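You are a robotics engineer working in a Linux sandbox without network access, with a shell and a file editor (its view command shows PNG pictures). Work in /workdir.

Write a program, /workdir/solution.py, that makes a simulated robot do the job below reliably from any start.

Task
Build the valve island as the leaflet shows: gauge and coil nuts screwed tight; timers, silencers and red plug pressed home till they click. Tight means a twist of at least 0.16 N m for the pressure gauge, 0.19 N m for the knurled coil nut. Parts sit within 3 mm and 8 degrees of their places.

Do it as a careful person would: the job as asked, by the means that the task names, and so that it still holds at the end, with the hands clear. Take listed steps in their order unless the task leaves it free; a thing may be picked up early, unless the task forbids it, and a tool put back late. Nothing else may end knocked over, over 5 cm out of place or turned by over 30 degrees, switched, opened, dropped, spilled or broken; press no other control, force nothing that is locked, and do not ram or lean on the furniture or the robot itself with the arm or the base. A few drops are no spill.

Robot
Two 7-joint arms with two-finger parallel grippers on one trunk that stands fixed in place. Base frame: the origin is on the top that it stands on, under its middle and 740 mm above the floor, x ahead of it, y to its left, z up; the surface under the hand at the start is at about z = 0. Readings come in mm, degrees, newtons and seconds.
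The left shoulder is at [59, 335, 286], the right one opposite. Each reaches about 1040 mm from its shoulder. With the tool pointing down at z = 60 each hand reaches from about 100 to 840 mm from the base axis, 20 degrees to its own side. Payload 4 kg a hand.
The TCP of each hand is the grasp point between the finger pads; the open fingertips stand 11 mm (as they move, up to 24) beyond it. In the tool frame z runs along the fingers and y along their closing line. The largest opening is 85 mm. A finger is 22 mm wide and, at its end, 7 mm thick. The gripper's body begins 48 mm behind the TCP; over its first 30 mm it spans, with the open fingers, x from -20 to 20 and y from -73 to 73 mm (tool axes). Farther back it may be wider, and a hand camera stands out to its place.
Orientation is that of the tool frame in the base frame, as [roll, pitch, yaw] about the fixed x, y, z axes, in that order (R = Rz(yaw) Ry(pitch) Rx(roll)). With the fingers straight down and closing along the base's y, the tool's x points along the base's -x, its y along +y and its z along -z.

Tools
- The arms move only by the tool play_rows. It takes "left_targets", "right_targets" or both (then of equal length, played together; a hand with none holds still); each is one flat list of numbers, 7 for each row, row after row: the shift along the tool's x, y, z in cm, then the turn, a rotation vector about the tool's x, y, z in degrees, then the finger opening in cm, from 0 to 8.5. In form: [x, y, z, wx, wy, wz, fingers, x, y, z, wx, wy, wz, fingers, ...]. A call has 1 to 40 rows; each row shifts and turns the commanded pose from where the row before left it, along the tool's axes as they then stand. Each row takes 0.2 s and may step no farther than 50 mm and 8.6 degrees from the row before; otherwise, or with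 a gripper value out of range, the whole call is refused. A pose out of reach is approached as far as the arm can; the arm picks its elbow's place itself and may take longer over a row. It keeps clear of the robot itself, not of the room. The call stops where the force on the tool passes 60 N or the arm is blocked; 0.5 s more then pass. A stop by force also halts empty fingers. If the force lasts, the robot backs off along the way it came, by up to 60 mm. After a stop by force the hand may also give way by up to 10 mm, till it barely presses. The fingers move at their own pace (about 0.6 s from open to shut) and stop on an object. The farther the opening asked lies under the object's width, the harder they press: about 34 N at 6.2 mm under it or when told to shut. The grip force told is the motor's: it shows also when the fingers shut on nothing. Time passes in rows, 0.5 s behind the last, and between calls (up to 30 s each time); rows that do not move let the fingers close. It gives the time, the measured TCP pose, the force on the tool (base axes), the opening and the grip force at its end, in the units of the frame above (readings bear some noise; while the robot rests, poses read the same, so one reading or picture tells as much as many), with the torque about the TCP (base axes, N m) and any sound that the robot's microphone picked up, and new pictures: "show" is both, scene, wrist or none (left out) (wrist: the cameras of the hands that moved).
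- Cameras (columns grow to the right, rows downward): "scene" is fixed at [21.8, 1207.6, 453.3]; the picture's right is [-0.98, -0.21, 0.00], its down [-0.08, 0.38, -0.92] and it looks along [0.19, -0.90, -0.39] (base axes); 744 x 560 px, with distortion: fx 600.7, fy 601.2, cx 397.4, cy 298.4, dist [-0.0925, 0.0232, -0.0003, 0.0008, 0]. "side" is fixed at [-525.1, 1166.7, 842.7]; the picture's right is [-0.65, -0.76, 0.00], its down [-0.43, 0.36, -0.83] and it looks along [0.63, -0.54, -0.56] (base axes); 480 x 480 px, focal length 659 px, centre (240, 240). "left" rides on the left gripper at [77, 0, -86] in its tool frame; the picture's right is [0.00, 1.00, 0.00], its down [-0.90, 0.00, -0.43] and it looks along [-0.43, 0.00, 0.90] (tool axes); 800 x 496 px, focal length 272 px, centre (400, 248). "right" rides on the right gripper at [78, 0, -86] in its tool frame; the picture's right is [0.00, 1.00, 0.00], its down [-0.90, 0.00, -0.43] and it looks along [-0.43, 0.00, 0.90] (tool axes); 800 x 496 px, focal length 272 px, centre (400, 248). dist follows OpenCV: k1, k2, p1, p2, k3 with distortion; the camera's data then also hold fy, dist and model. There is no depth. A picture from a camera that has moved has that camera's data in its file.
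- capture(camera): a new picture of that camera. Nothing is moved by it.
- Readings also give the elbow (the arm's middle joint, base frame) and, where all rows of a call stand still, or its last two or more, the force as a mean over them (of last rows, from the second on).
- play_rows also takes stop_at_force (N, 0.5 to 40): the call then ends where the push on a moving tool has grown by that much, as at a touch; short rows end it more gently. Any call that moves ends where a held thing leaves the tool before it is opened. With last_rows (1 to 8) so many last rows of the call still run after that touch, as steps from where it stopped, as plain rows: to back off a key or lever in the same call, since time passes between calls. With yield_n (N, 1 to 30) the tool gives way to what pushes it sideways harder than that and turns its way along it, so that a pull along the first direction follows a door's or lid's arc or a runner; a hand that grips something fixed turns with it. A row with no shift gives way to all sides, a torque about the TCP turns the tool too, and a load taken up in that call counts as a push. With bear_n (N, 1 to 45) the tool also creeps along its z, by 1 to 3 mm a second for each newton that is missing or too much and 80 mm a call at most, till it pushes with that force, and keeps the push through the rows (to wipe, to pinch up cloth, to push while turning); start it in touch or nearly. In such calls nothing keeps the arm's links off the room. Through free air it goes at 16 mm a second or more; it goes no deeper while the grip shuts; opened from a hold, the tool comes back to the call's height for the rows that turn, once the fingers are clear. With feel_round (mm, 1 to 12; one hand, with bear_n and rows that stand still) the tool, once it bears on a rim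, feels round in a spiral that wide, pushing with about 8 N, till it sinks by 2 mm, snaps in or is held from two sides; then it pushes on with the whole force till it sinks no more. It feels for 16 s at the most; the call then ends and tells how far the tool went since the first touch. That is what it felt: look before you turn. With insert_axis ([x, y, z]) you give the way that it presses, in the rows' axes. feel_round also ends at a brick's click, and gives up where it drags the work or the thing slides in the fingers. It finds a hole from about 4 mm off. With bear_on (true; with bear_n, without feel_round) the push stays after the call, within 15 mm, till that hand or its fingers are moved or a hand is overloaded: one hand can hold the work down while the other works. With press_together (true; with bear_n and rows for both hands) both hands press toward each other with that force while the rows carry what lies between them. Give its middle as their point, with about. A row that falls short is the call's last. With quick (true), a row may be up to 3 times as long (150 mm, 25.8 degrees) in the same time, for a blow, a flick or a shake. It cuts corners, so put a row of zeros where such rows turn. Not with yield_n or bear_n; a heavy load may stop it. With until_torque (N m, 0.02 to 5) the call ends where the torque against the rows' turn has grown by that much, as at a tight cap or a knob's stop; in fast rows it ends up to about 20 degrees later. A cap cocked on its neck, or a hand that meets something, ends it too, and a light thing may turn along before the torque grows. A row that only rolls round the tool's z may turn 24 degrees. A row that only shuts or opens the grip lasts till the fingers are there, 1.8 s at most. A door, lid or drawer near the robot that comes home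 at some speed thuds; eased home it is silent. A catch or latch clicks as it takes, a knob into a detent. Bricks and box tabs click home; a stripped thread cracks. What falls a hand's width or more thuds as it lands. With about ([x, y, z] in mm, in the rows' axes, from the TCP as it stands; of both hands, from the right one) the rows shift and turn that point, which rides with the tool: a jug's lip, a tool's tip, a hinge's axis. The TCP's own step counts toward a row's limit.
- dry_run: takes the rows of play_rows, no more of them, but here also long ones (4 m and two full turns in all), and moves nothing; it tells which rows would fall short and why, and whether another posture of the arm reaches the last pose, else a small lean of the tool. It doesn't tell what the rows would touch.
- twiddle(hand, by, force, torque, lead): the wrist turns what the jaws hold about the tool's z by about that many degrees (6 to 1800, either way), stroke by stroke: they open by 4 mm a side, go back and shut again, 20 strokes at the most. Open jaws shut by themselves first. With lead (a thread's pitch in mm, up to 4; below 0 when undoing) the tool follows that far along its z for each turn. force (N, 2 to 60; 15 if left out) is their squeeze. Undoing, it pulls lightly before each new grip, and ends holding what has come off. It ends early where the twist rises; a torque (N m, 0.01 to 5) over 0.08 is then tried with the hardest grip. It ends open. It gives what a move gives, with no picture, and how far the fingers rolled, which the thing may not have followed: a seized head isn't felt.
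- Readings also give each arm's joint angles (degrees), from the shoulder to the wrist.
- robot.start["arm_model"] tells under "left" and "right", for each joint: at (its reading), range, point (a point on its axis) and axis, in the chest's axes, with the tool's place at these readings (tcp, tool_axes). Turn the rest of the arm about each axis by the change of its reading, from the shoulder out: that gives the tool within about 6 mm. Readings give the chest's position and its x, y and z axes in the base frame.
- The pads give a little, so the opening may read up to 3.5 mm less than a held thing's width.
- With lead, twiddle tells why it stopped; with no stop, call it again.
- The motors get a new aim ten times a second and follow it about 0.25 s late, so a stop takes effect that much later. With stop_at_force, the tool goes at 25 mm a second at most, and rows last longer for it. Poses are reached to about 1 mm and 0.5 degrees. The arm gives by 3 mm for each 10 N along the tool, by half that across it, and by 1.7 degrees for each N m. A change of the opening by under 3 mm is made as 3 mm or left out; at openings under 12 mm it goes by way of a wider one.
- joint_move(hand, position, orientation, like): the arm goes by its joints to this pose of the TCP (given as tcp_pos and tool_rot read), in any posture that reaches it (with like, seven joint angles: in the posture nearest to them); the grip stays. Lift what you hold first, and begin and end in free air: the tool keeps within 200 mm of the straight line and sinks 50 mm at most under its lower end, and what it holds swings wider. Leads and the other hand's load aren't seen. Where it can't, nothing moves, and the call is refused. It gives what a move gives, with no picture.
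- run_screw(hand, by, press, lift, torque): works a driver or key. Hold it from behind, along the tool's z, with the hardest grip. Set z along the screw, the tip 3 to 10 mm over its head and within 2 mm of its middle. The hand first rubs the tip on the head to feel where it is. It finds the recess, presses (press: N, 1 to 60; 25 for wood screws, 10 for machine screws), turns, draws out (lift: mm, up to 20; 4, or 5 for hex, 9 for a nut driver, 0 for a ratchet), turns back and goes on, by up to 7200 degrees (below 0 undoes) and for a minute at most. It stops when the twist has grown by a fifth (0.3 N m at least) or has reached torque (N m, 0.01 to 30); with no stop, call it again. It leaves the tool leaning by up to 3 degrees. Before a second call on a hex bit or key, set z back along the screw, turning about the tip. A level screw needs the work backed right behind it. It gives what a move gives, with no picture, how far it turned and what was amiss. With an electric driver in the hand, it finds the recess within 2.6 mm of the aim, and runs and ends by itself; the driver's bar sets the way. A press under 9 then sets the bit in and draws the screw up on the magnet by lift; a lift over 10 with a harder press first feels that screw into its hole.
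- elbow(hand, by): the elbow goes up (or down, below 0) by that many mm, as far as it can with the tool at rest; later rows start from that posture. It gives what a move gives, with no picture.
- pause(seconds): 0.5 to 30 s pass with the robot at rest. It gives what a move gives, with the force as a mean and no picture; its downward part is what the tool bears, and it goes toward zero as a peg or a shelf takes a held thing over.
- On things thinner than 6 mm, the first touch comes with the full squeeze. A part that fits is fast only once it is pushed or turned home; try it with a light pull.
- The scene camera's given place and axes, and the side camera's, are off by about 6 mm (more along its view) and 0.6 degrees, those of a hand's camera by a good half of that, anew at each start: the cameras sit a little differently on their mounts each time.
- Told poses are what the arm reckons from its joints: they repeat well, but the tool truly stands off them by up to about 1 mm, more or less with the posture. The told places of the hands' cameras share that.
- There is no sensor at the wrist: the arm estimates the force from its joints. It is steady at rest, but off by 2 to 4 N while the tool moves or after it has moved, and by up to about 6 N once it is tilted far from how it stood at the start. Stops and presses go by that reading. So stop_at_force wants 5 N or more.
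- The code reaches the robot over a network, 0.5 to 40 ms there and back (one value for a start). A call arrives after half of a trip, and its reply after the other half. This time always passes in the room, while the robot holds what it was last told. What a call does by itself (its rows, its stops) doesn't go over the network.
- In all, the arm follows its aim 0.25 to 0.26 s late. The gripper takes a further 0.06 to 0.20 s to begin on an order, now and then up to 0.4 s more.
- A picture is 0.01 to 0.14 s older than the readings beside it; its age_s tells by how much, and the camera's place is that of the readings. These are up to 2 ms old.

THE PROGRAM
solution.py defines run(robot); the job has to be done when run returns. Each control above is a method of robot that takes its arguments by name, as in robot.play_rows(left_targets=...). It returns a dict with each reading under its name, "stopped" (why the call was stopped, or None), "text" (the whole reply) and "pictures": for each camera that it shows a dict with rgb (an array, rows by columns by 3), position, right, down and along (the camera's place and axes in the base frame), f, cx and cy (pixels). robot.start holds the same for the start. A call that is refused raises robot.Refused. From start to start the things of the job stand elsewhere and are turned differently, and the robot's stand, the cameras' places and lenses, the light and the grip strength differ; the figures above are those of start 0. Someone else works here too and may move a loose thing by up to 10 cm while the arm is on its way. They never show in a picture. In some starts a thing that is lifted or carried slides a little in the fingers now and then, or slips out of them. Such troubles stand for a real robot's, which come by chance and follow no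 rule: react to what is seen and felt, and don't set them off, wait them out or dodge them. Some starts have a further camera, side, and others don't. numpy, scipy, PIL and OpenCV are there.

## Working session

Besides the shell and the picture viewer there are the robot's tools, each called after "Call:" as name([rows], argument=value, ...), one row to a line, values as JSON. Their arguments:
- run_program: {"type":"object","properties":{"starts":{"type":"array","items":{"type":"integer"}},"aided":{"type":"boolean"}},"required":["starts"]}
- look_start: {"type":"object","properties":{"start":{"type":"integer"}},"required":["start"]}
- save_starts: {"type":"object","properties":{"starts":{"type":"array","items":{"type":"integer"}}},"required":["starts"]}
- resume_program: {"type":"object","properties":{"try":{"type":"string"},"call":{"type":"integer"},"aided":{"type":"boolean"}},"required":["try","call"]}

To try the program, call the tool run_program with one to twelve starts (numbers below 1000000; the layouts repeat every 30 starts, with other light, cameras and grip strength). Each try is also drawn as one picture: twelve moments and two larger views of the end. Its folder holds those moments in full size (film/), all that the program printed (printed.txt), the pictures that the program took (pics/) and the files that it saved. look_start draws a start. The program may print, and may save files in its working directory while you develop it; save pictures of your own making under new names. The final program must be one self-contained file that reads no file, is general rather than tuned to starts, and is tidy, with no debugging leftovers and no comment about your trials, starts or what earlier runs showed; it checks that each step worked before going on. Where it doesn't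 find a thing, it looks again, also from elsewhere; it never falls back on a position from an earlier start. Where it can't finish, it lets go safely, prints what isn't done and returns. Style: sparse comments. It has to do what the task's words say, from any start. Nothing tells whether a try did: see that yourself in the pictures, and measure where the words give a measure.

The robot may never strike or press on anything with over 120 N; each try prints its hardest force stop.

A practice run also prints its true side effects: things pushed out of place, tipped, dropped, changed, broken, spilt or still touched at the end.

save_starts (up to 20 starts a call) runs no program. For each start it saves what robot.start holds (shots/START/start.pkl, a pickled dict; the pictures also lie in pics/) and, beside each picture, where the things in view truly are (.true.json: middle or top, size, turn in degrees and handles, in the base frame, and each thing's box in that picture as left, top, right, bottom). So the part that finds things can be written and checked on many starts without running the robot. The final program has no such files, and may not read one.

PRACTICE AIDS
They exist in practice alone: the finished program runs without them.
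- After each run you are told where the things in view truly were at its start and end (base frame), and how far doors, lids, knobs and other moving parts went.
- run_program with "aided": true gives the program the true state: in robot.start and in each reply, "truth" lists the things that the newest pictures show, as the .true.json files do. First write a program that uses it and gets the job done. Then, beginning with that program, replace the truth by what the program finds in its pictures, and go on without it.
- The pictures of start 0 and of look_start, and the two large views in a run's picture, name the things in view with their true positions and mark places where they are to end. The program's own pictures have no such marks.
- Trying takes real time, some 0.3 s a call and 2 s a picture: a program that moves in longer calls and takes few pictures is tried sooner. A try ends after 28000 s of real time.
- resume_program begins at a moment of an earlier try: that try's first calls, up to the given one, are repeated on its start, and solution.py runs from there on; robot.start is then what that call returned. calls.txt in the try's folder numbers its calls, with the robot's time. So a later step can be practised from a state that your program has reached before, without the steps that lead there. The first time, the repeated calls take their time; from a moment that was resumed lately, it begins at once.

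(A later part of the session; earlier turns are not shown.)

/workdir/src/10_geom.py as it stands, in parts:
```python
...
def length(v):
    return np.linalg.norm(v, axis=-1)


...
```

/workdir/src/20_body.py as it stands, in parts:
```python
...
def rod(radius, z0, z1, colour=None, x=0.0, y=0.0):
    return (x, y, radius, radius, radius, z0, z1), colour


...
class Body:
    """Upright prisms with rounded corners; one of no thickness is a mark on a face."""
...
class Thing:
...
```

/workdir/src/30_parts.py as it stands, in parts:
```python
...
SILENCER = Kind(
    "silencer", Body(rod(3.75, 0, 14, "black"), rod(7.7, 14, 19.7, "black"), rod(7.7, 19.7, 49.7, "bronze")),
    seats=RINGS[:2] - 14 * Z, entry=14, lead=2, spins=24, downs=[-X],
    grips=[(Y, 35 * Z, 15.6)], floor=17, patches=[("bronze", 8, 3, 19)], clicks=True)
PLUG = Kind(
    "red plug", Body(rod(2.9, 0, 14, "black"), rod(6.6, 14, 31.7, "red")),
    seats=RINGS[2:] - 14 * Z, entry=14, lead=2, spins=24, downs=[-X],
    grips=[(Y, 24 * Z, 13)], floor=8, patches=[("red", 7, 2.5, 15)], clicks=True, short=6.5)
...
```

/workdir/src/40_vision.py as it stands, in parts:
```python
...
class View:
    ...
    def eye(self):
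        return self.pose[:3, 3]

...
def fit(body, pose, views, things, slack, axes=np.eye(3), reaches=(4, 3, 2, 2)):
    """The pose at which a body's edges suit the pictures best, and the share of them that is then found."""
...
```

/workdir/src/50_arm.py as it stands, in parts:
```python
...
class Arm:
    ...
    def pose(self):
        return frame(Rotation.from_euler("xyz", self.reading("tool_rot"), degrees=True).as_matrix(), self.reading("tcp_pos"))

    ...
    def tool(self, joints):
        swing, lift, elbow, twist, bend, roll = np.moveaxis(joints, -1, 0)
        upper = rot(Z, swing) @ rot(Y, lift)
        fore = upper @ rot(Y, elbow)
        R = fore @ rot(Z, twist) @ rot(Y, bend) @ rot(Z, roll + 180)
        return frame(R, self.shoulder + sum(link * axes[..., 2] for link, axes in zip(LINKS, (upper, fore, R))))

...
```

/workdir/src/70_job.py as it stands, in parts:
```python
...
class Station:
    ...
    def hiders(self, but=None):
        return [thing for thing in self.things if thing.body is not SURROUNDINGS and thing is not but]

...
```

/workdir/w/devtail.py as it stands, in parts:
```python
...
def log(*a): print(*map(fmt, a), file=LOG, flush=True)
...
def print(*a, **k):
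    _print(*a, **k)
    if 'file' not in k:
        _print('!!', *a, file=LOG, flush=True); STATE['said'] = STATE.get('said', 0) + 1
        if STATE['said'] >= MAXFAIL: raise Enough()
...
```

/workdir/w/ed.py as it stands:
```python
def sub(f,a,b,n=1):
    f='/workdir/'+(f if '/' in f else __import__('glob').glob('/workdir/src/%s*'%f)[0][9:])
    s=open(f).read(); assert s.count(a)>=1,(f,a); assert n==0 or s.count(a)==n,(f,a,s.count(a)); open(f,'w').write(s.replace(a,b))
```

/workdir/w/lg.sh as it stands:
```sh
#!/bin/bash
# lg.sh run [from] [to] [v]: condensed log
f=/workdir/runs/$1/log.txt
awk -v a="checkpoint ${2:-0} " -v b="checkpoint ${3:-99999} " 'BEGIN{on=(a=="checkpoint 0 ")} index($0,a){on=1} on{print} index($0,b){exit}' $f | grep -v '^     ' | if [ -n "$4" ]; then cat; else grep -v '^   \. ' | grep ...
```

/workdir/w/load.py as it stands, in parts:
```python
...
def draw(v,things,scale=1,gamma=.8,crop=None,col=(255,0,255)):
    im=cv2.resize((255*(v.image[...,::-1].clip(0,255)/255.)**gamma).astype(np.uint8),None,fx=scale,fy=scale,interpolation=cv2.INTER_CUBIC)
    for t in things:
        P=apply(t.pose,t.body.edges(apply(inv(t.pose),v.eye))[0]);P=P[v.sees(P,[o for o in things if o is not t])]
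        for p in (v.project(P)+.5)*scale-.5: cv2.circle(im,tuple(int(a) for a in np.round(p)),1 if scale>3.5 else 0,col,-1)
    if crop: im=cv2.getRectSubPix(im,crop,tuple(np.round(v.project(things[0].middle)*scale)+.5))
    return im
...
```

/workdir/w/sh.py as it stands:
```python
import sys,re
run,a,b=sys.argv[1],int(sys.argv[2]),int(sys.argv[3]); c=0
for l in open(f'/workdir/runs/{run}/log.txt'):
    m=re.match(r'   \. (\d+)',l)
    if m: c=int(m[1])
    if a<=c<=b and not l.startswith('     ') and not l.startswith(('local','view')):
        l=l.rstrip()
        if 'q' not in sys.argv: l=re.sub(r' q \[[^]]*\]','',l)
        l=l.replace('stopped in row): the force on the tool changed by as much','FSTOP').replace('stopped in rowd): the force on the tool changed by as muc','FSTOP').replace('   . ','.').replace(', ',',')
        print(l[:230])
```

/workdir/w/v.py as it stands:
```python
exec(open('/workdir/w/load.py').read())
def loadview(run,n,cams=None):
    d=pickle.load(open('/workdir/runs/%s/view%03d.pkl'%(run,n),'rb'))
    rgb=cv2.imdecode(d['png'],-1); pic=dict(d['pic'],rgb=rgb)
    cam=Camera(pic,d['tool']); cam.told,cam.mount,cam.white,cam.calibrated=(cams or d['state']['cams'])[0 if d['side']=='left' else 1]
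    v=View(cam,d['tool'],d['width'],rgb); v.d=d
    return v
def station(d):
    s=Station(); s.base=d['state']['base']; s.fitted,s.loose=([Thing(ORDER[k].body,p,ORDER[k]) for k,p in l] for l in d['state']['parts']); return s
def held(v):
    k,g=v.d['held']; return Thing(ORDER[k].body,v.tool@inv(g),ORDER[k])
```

```bash
cd /workdir && grep -B1 'truth in hand' runs/014_start24/log.txt | grep '^view' | tail -6 | cut -c1-90; grep -B1 'truth in hand' runs/014_start22/log.txt | grep '^view' | tail -6 | cut -c1-90; python - <<'E'
exec(open('/workdir/w/v.py').read())
import re
ims=[]
for r in ('014_start24','014_start22'):
    L=open(f'runs/{r}/log.txt').read().split('\n')
    ns=[int(L[i-1].split()[1]) for i,l in enumerate(L) if 'truth in hand' in l][-6:]
    for n in ns:
        v=loadview(r,n); ims.append(draw(v,[held(v)],2.5,crop=(250,400),gamma=.7))
cv2.imwrite('m.png',np.vstack([np.hstack(ims[:6]),np.hstack(ims[6:])]))
E
```

```text
view 47 <[434.2, 559.1, 69.1] z[-0.0, 0.0, -1.0] x[0.0, 1.0, 0.0]> [-0.05,-0.03,0.05] [-0.
view 49 <[204.2, 652.9, 91.1] z[0.49, -0.51, -0.71] x[0.5, -0.5, 0.71]> [-0.1,-0.02,-0.04]
view 53 <[433.8, 442.5, 74.6] z[0.0, -0.26, -0.97] x[-0.0, 0.97, -0.26]> [-0.07,-0.07,-0.0
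view 55 <[226.3, 472.7, 86.8] z[-0.42, 0.75, -0.5] x[0.25, -0.44, -0.87]> [-0.02,-0.02,0.0
view 59 <[409.1, 449.3, 72.4] z[-0.0, 0.5, -0.87] x[0.0, -0.87, -0.5]> [-0.01,-0.01,-0.02]
view 61 <[195.6, 595.2, 78.7] z[0.7, -0.0, -0.71] x[-0.71, 0.01, -0.7]> [0.02,-0.02,-0.02]
view 49 <[447.9, 78.5, 69.7] z[-0.0, 0.01, -1.0] x[0.5, -0.87, -0.01]> [0.03,-0.05,0.07] [
view 50 <[452.3, 71.7, 78.0] z[-0.0, 0.01, -1.0] x[0.5, -0.87, -0.01]> [0.0,-0.06,0.0] [0.
view 52 <[198.2, 277.9, 90.7] z[0.61, 0.35, -0.71] x[-0.61, -0.36, -0.71]> [0.04,0.01,0.03
view 56 <[433.5, 248.5, 72.6] z[0.44, 0.12, -0.89] x[0.86, 0.23, 0.46]> [0.04,-0.04,-0.04]
view 58 <[195.8, 238.8, 79.6] z[0.68, 0.18, -0.71] x[0.68, 0.19, 0.71]> [0.04,0.03,-0.06] 
view 59 <[198.6, 239.3, 93.2] z[0.48, 0.12, -0.87] x[0.84, 0.23, 0.5]> [0.08,-0.04,-0.0] [
```

View /workdir/m.png

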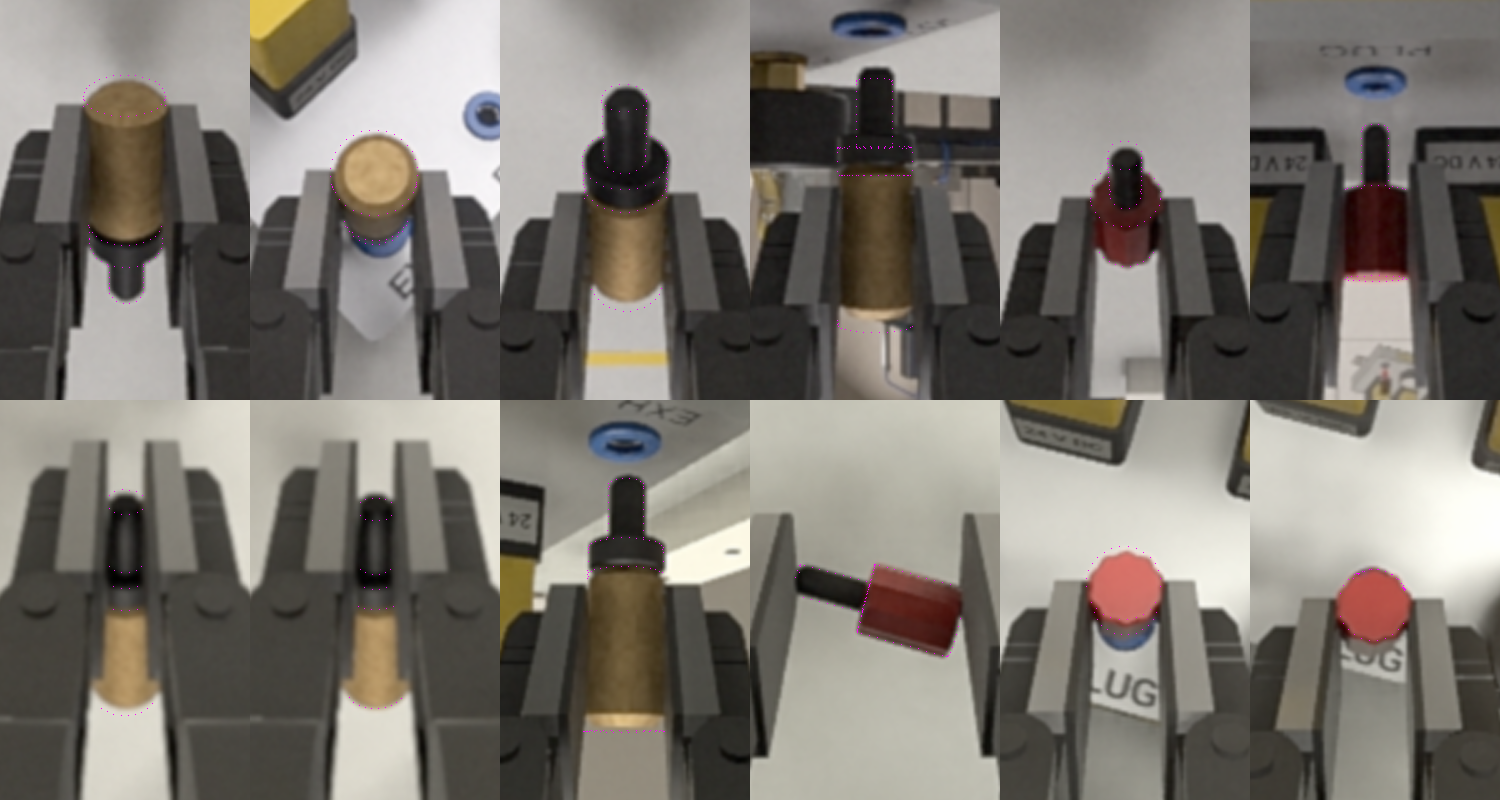

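```bash
cd /workdir
for r in 014_start24 014_start22; do grep -E '^stroke|^let go|^height (coil nut|press)' runs/$r/log.txt | awk '/^stroke/{printf "%s%s(%d,%s) ", $2+0, substr($3,1,1), $4, $5} /^let/{printf "[%s] ",$4} /^height/{print ""}' | sed 's/\[[-0-9.]*,)/)/g' | cut -c1-250 | head -4; grep -E '^stroke.*True' runs/$r/log.txt | cut -c1-60; done; grep -A12 'stroke.*True' runs/014_start22/log.txt | grep 'n[0-9][0-9].*torque' | cut -c1-200 | head; grep -h 'torque grew' runs/014_start22/calls.txt | head -3; head -5 runs/014_start22/calls.txt | cut -c1-200
```

```text
[1.82] 300F(356,) 300F(56,) 300F(-243,) 30T(-273,) 7.5T(-280,) 
[-0.39] [-0.39] [0.02] [6.73] 300F(1718,) 300F(1418,) 300F(1118,) 300F(818,) 300F(518,) 300F(218,) 225T(-6,) 15T(-21,) 
[7.08] 300F(1823,) 300F(1523,) 300F(1223,) 300F(923,) 300F(623,) 300F(323,) 225T(98,) 15T(83,) 
[6.99] 285F(1810,) 285F(1525,) 285F(1240,) 285F(955,) 285F(670,) 285F(385,) 277.5T(108,) 15T(93,) 
stroke 30.00 True -273.32 [0.22, 0.48, -0.22] [-20.5, 27.0, 
stroke 7.50 True -280.82 [0.03, 0.16, -0.18] [-9.7, 33.5, 61
stroke 225.00 True -6.37 [0.03, 0.25, -0.14] [-27.8, 31.3, 1
stroke 15.00 True -21.37 [0.1, 0.16, -0.12] [-18.7, 35.8, 61
stroke 225.00 True 98.56 [0.13, 0.58, -0.21] [-28.6, 27.8, 3
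stroke 15.00 True 83.56 [0.23, 0.2, -0.12] [-18.0, 26.6, 52.
stroke 277.50 True 108.25 [-0.02, 0.38, -0.22] [-33.6, 18.4,
stroke 15.00 True 93.25 [0.42, 0.33, -0.18] [-32.3, 18.8, 25
[1.44] 300F(217,) 300F(-82,) 210T(-292,) 7.5T(-299,) 
[-0.50] [-0.43] [-0.16] [6.57] 300F(1669,) 300F(1369,) 300F(1069,) 300F(769,) 300F(469,) 300F(169,) 247.5T(-77,) 7.5T(-85,) 
[6.26] 300F(1577,) 300F(1277,) 300F(977,) 300F(677,) 300F(377,) 300F(77,) 300F(-222,) 300F(-522,) 67.5T(-589,) 300F(-889,) 
[6.97] 300F(1790,) 300F(1490,) 300F(1190,) 300F(890,) 300F(590,) 300F(290,) 247.5T(42,) 142.5T(-99,) 15T(-114,) 
stroke 210.00 True -292.24 [-0.01, -0.05, -0.41] [60.6, 53.8
stroke 7.50 True -299.74 [-0.02, 0.06, -0.42] [46.6, 55.2, -
stroke 247.50 True -77.93 [0.12, 0.14, -0.2] [46.9, 53.2, -2
stroke 7.50 True -85.43 [0.07, 0.14, -0.17] [42.3, 55.2, -54
stroke 67.50 True -589.99 [0.27, -0.27, 0.01] [46.9, 56.7, -
stroke 247.50 True 42.82 [0.04, 0.02, -0.29] [63.4, 58.1, -1
stroke 142.50 True -99.68 [-0.03, -0.11, -0.21] [52.6, 64.2,
stroke 15.00 True -114.68 [0.09, 0.09, -0.27] [48.7, 69.9, -
   . 56 t136 r n40 [214.2,192.5,68.3] e [-3.5,0.9,0.8] 62.2 F [-1.3,0.3,-0.6] Tz -0.42 w 39.90 q [47,55,-56,98,71,56,91] stopped in rowd): the torque grew by the amount asked; th
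   . 166 t344 r n40 [295.0,210.4,98.3] e [-8.1,2.1,0.9] 70.6 F [0.4,-2.0,-0.8] Tz -0.17 w 24.30 q [42,55,-55,87,65,61,99] stopped in rowd): the torque grew by the amount asked; th
   . 295 t665 r n40 [301.5,271.9,95.8] e [0.4,2.2,0.7] 160.9 F [-1.8,-0.2,1.3] Tz -0.21 w 24.30 q [53,64,-45,52,41,77,-2] stopped in rownd): the torque grew by the amount asked; t
   . 300 t673 r n40 [301.3,270.8,96.1] e [0.7,0.2,0.7] 75.3 F [1.4,-2.1,1.3] Tz -0.27 w 23.90 q [49,70,-64,52,58,84,116] stopped in rowd): the torque grew by the amount asked; th
1 4.3 s play_rows
2 6.5 s play_rows
3 6.5 s capture
4 9.4 s play_rows
5 9.4 s capture
```

```bash
cd /workdir && cat > w/t_model.py <<'E'
exec(open('/workdir/w/v.py').read())
import re
from scipy.optimize import minimize
D={SILENCER:[],PLUG:[]}
for r in ('014_start24','014_start22'):
    L=open(f'runs/{r}/log.txt').read().split('\n')
    for i,l in enumerate(L):
        if l.startswith('view'):
            n=int(l.split()[1]); nxt=next(x for x in L[i+1:] if x.startswith(('in hand','confirm','height','view','found','==','   . ')))
            for k in D:
                if nxt.startswith('in hand') and n>44:
                    v=loadview(r,n)
                    if held(v).kind is k and not (r.endswith('22') and n==59): D[k].append((v,held(v).pose,v.tool[:3,:3],(1.5,.2,1,.3,2,.3),[],'h%d'%n))
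                if nxt.startswith('confirm '+k.name):
                    v=loadview(r,n); s=station(v.d); p=min([p for p in s.loose if p.kind is k],key=lambda p:length(p.middle-v.tool[:3,3]))
                    D[k].append((v,p.pose,np.eye(3),(2,2,.3,.5,.5,4),s.hiders(but=p),'c%d'%n))
def score(k,b):
    R=[fit(b,p,[v],th,sl,ax) for v,p,ax,sl,th,_ in D[k]]
    return np.array([r[1] for r in R])
def sil(a): return Body(rod(a[0],0,a[1],'black'),rod(a[2],a[1],a[3],'black'),rod(a[4],a[3],a[5],'bronze'),rod(a[6],a[5],a[5]+a[7],'bronze'))
def plug(a): return Body(rod(a[0],0,a[1],'black'),rod(a[2],a[1],a[3],'red'))
for k,f,a,st in ((SILENCER,sil,[3.75,14,7.7,19.7,7.7,47.7,6.7,1.3],[.2,.5,.2,.5,.2,.5,.4,.4]),(PLUG,plug,[2.9,14,6.6,31.7],[.15,.5,.2,.5])):
    print([d[5] for d in D[k]],score(k,k.body))
    a=np.array(a,float); best=score(k,f(a)).mean()
    for it in range(4):
        for i in range(len(a)):
            for s in (1,-1):
                b=a.copy(); b[i]+=s*st[i]; sc=score(k,f(b)).mean()
                if sc>best: a,best=b,sc; break
        print(a,best)
    print(score(k,f(a)))
E
time python w/t_model.py
```

```text
['c46', 'h47', 'c48', 'h49', 'c52', 'h53', 'c54', 'h55', 'c44', 'h45', 'c48', 'h49', 'h50', 'c51', 'h52'] [0.52 0.53 0.11 0.53 0.53 0.48 0.11 0.35 0.52 0.34 0.38 0.3  0.35 0.11 0.59]
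[ 3.75 14.5   7.9  19.7   7.7  47.7   6.7   1.3 ] 0.3780874151825451
[ 3.75 14.5   7.9  19.7   7.7  47.7   6.7   1.3 ] 0.3780874151825451
[ 3.75 14.5   7.9  19.7   7.7  47.7   6.7   1.3 ] 0.3780874151825451
[ 3.75 14.5   7.9  19.7   7.7  47.7   6.7   1.3 ] 0.3780874151825451
[0.51 0.43 0.14 0.37 0.6  0.53 0.12 0.37 0.51 0.31 0.35 0.37 0.43 0.09 0.53]
['c58', 'h59', 'c60', 'h61', 'c55', 'h56', 'c57', 'h58'] [0.52 0.51 0.33 0.59 0.63 0.59 0.49 0.39]
[ 2.75 14.5   6.6  31.7 ] 0.5096770516540913
[ 2.75 14.5   6.6  31.7 ] 0.5096770516540913
[ 2.75 14.5   6.6  31.7 ] 0.5096770516540913
[ 2.75 14.5   6.6  31.7 ] 0.5096770516540913
[0.55 0.5  0.3  0.62 0.6  0.57 0.55 0.39]
real	0m9.397s
user	0m9.317s
sys	0m0.182s
```

```bash
cd /workdir && python - <<'E'
exec(open('/workdir/w/v.py').read())
ims=[]
sil=Body(rod(3.75,0,14,'black'),rod(7.9,14,19.5,'black'),rod(7.5,19.5,47.7,'bronze'),rod(6.3,47.7,49,'bronze'))
plug=Body(rod(2.8,0,14,'black'),rod(6.5,14,31.7,'red'))
for r,n,b in (('014_start24',55,sil),('014_start22',52,sil),('014_start24',49,sil),('014_start24',61,plug),('014_start22',58,plug)):
    v=loadview(r,n); p,s=fit(b,held(v).pose,[v],[],(1.5,.2,.5,.3,1,.3),v.tool[:3,:3]); print(s,(p-held(v).pose)[:3,3]@v.tool[:3,:3])
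    ims.append(draw(v,[Thing(b,p)],7,crop=(300,860),gamma=.6,col=(0,255,0)))
cv2.imwrite('m.png',np.hstack(ims))
E
```

```text
0.3552178900143729 [-0.26  0.25  0.58]
0.44732800714215637 [ 0.79  0.34 -0.53]
0.39077896223891856 [ 0.02 -0.05 -0.46]
0.557579538463698 [0.03 0.16 0.02]
0.3975425891644507 [-0.84  0.07  0.09]
```

View /workdir/m.png

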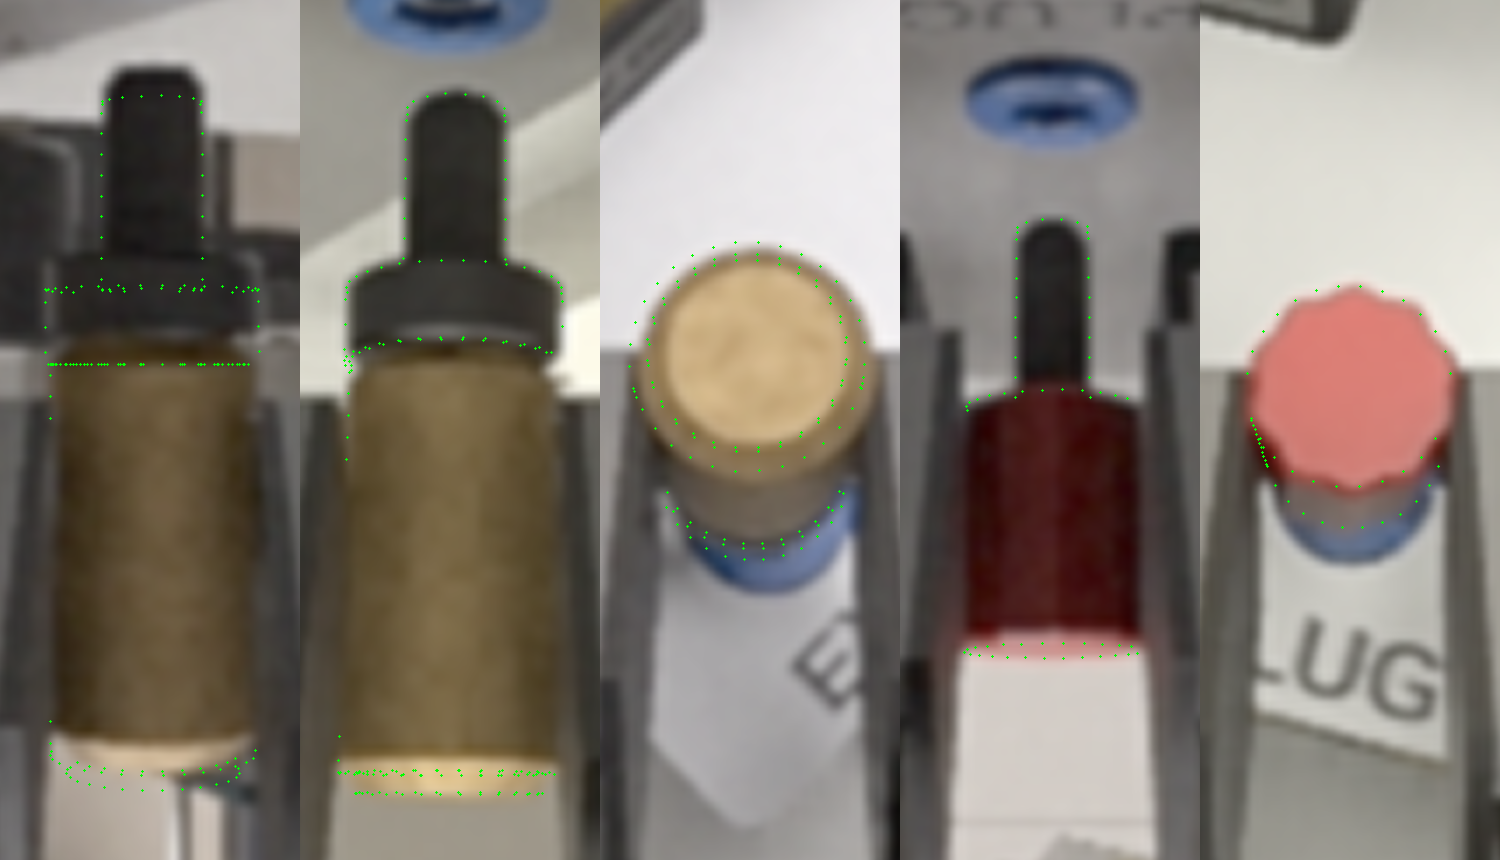

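```bash
cd /workdir && grep -rhoi -E '.{60}(fell|falls|fall) short.{0,120}' runs/*/printed.txt runs/*/log.txt 2>/dev/null | head -5; grep -rhi -E 'reach|blocked' runs/00*/printed.txt runs/0*/log.txt | cut -c1-260 | head -8; cat runs/014_start2*/log.txt | grep '^   \. ' | sed 's/.* q \[[^]]*\]//' | sed 's/[-0-9.]\+/N/g' | sort | uniq -c | sort -rn | cut -c1-220
```

```text
!! Trying again: the coil nut can't be reached: the fingers met something.
!! Trying again: the coil nut can't be reached: the fingers met something.
!! Trying again: the coil nut can't be reached: the fingers met something.
!! Trying again: the coil nut can't be reached: the fingers met something.
!! Trying again: the coil nut can't be reached: the fingers met something.
!! Trying again: the coil nut can't be reached: the fingers met something.
!! Trying again: the coil nut can't be reached: the fingers met something.
!! Trying again: the coil nut can't be reached: the fingers met something.
    824 
      8  heard: snap
      7  stopped in row): the force on the tool changed by as much
      6  stopped in rowd): the torque grew by the amount asked; th
      5  stopped in rownd): the torque grew by the amount asked; t
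      5  stopped in rowd): the force on the tool changed by as muc
      5  stopped in row): the torque grew by the amount asked; the
      3  heard: snap stopped in rowd): the force on the tool changed by as muc
      2  the right tool went since the first touch: [N, N, N] stopped in rowd): it sank and bears again, or is held fro
      2  the left tool went since the first touch: [N, N, N]
      1  the left tool went since the first touch: [N, N, N] stopped in row): it sank and bears again, or is held from
```

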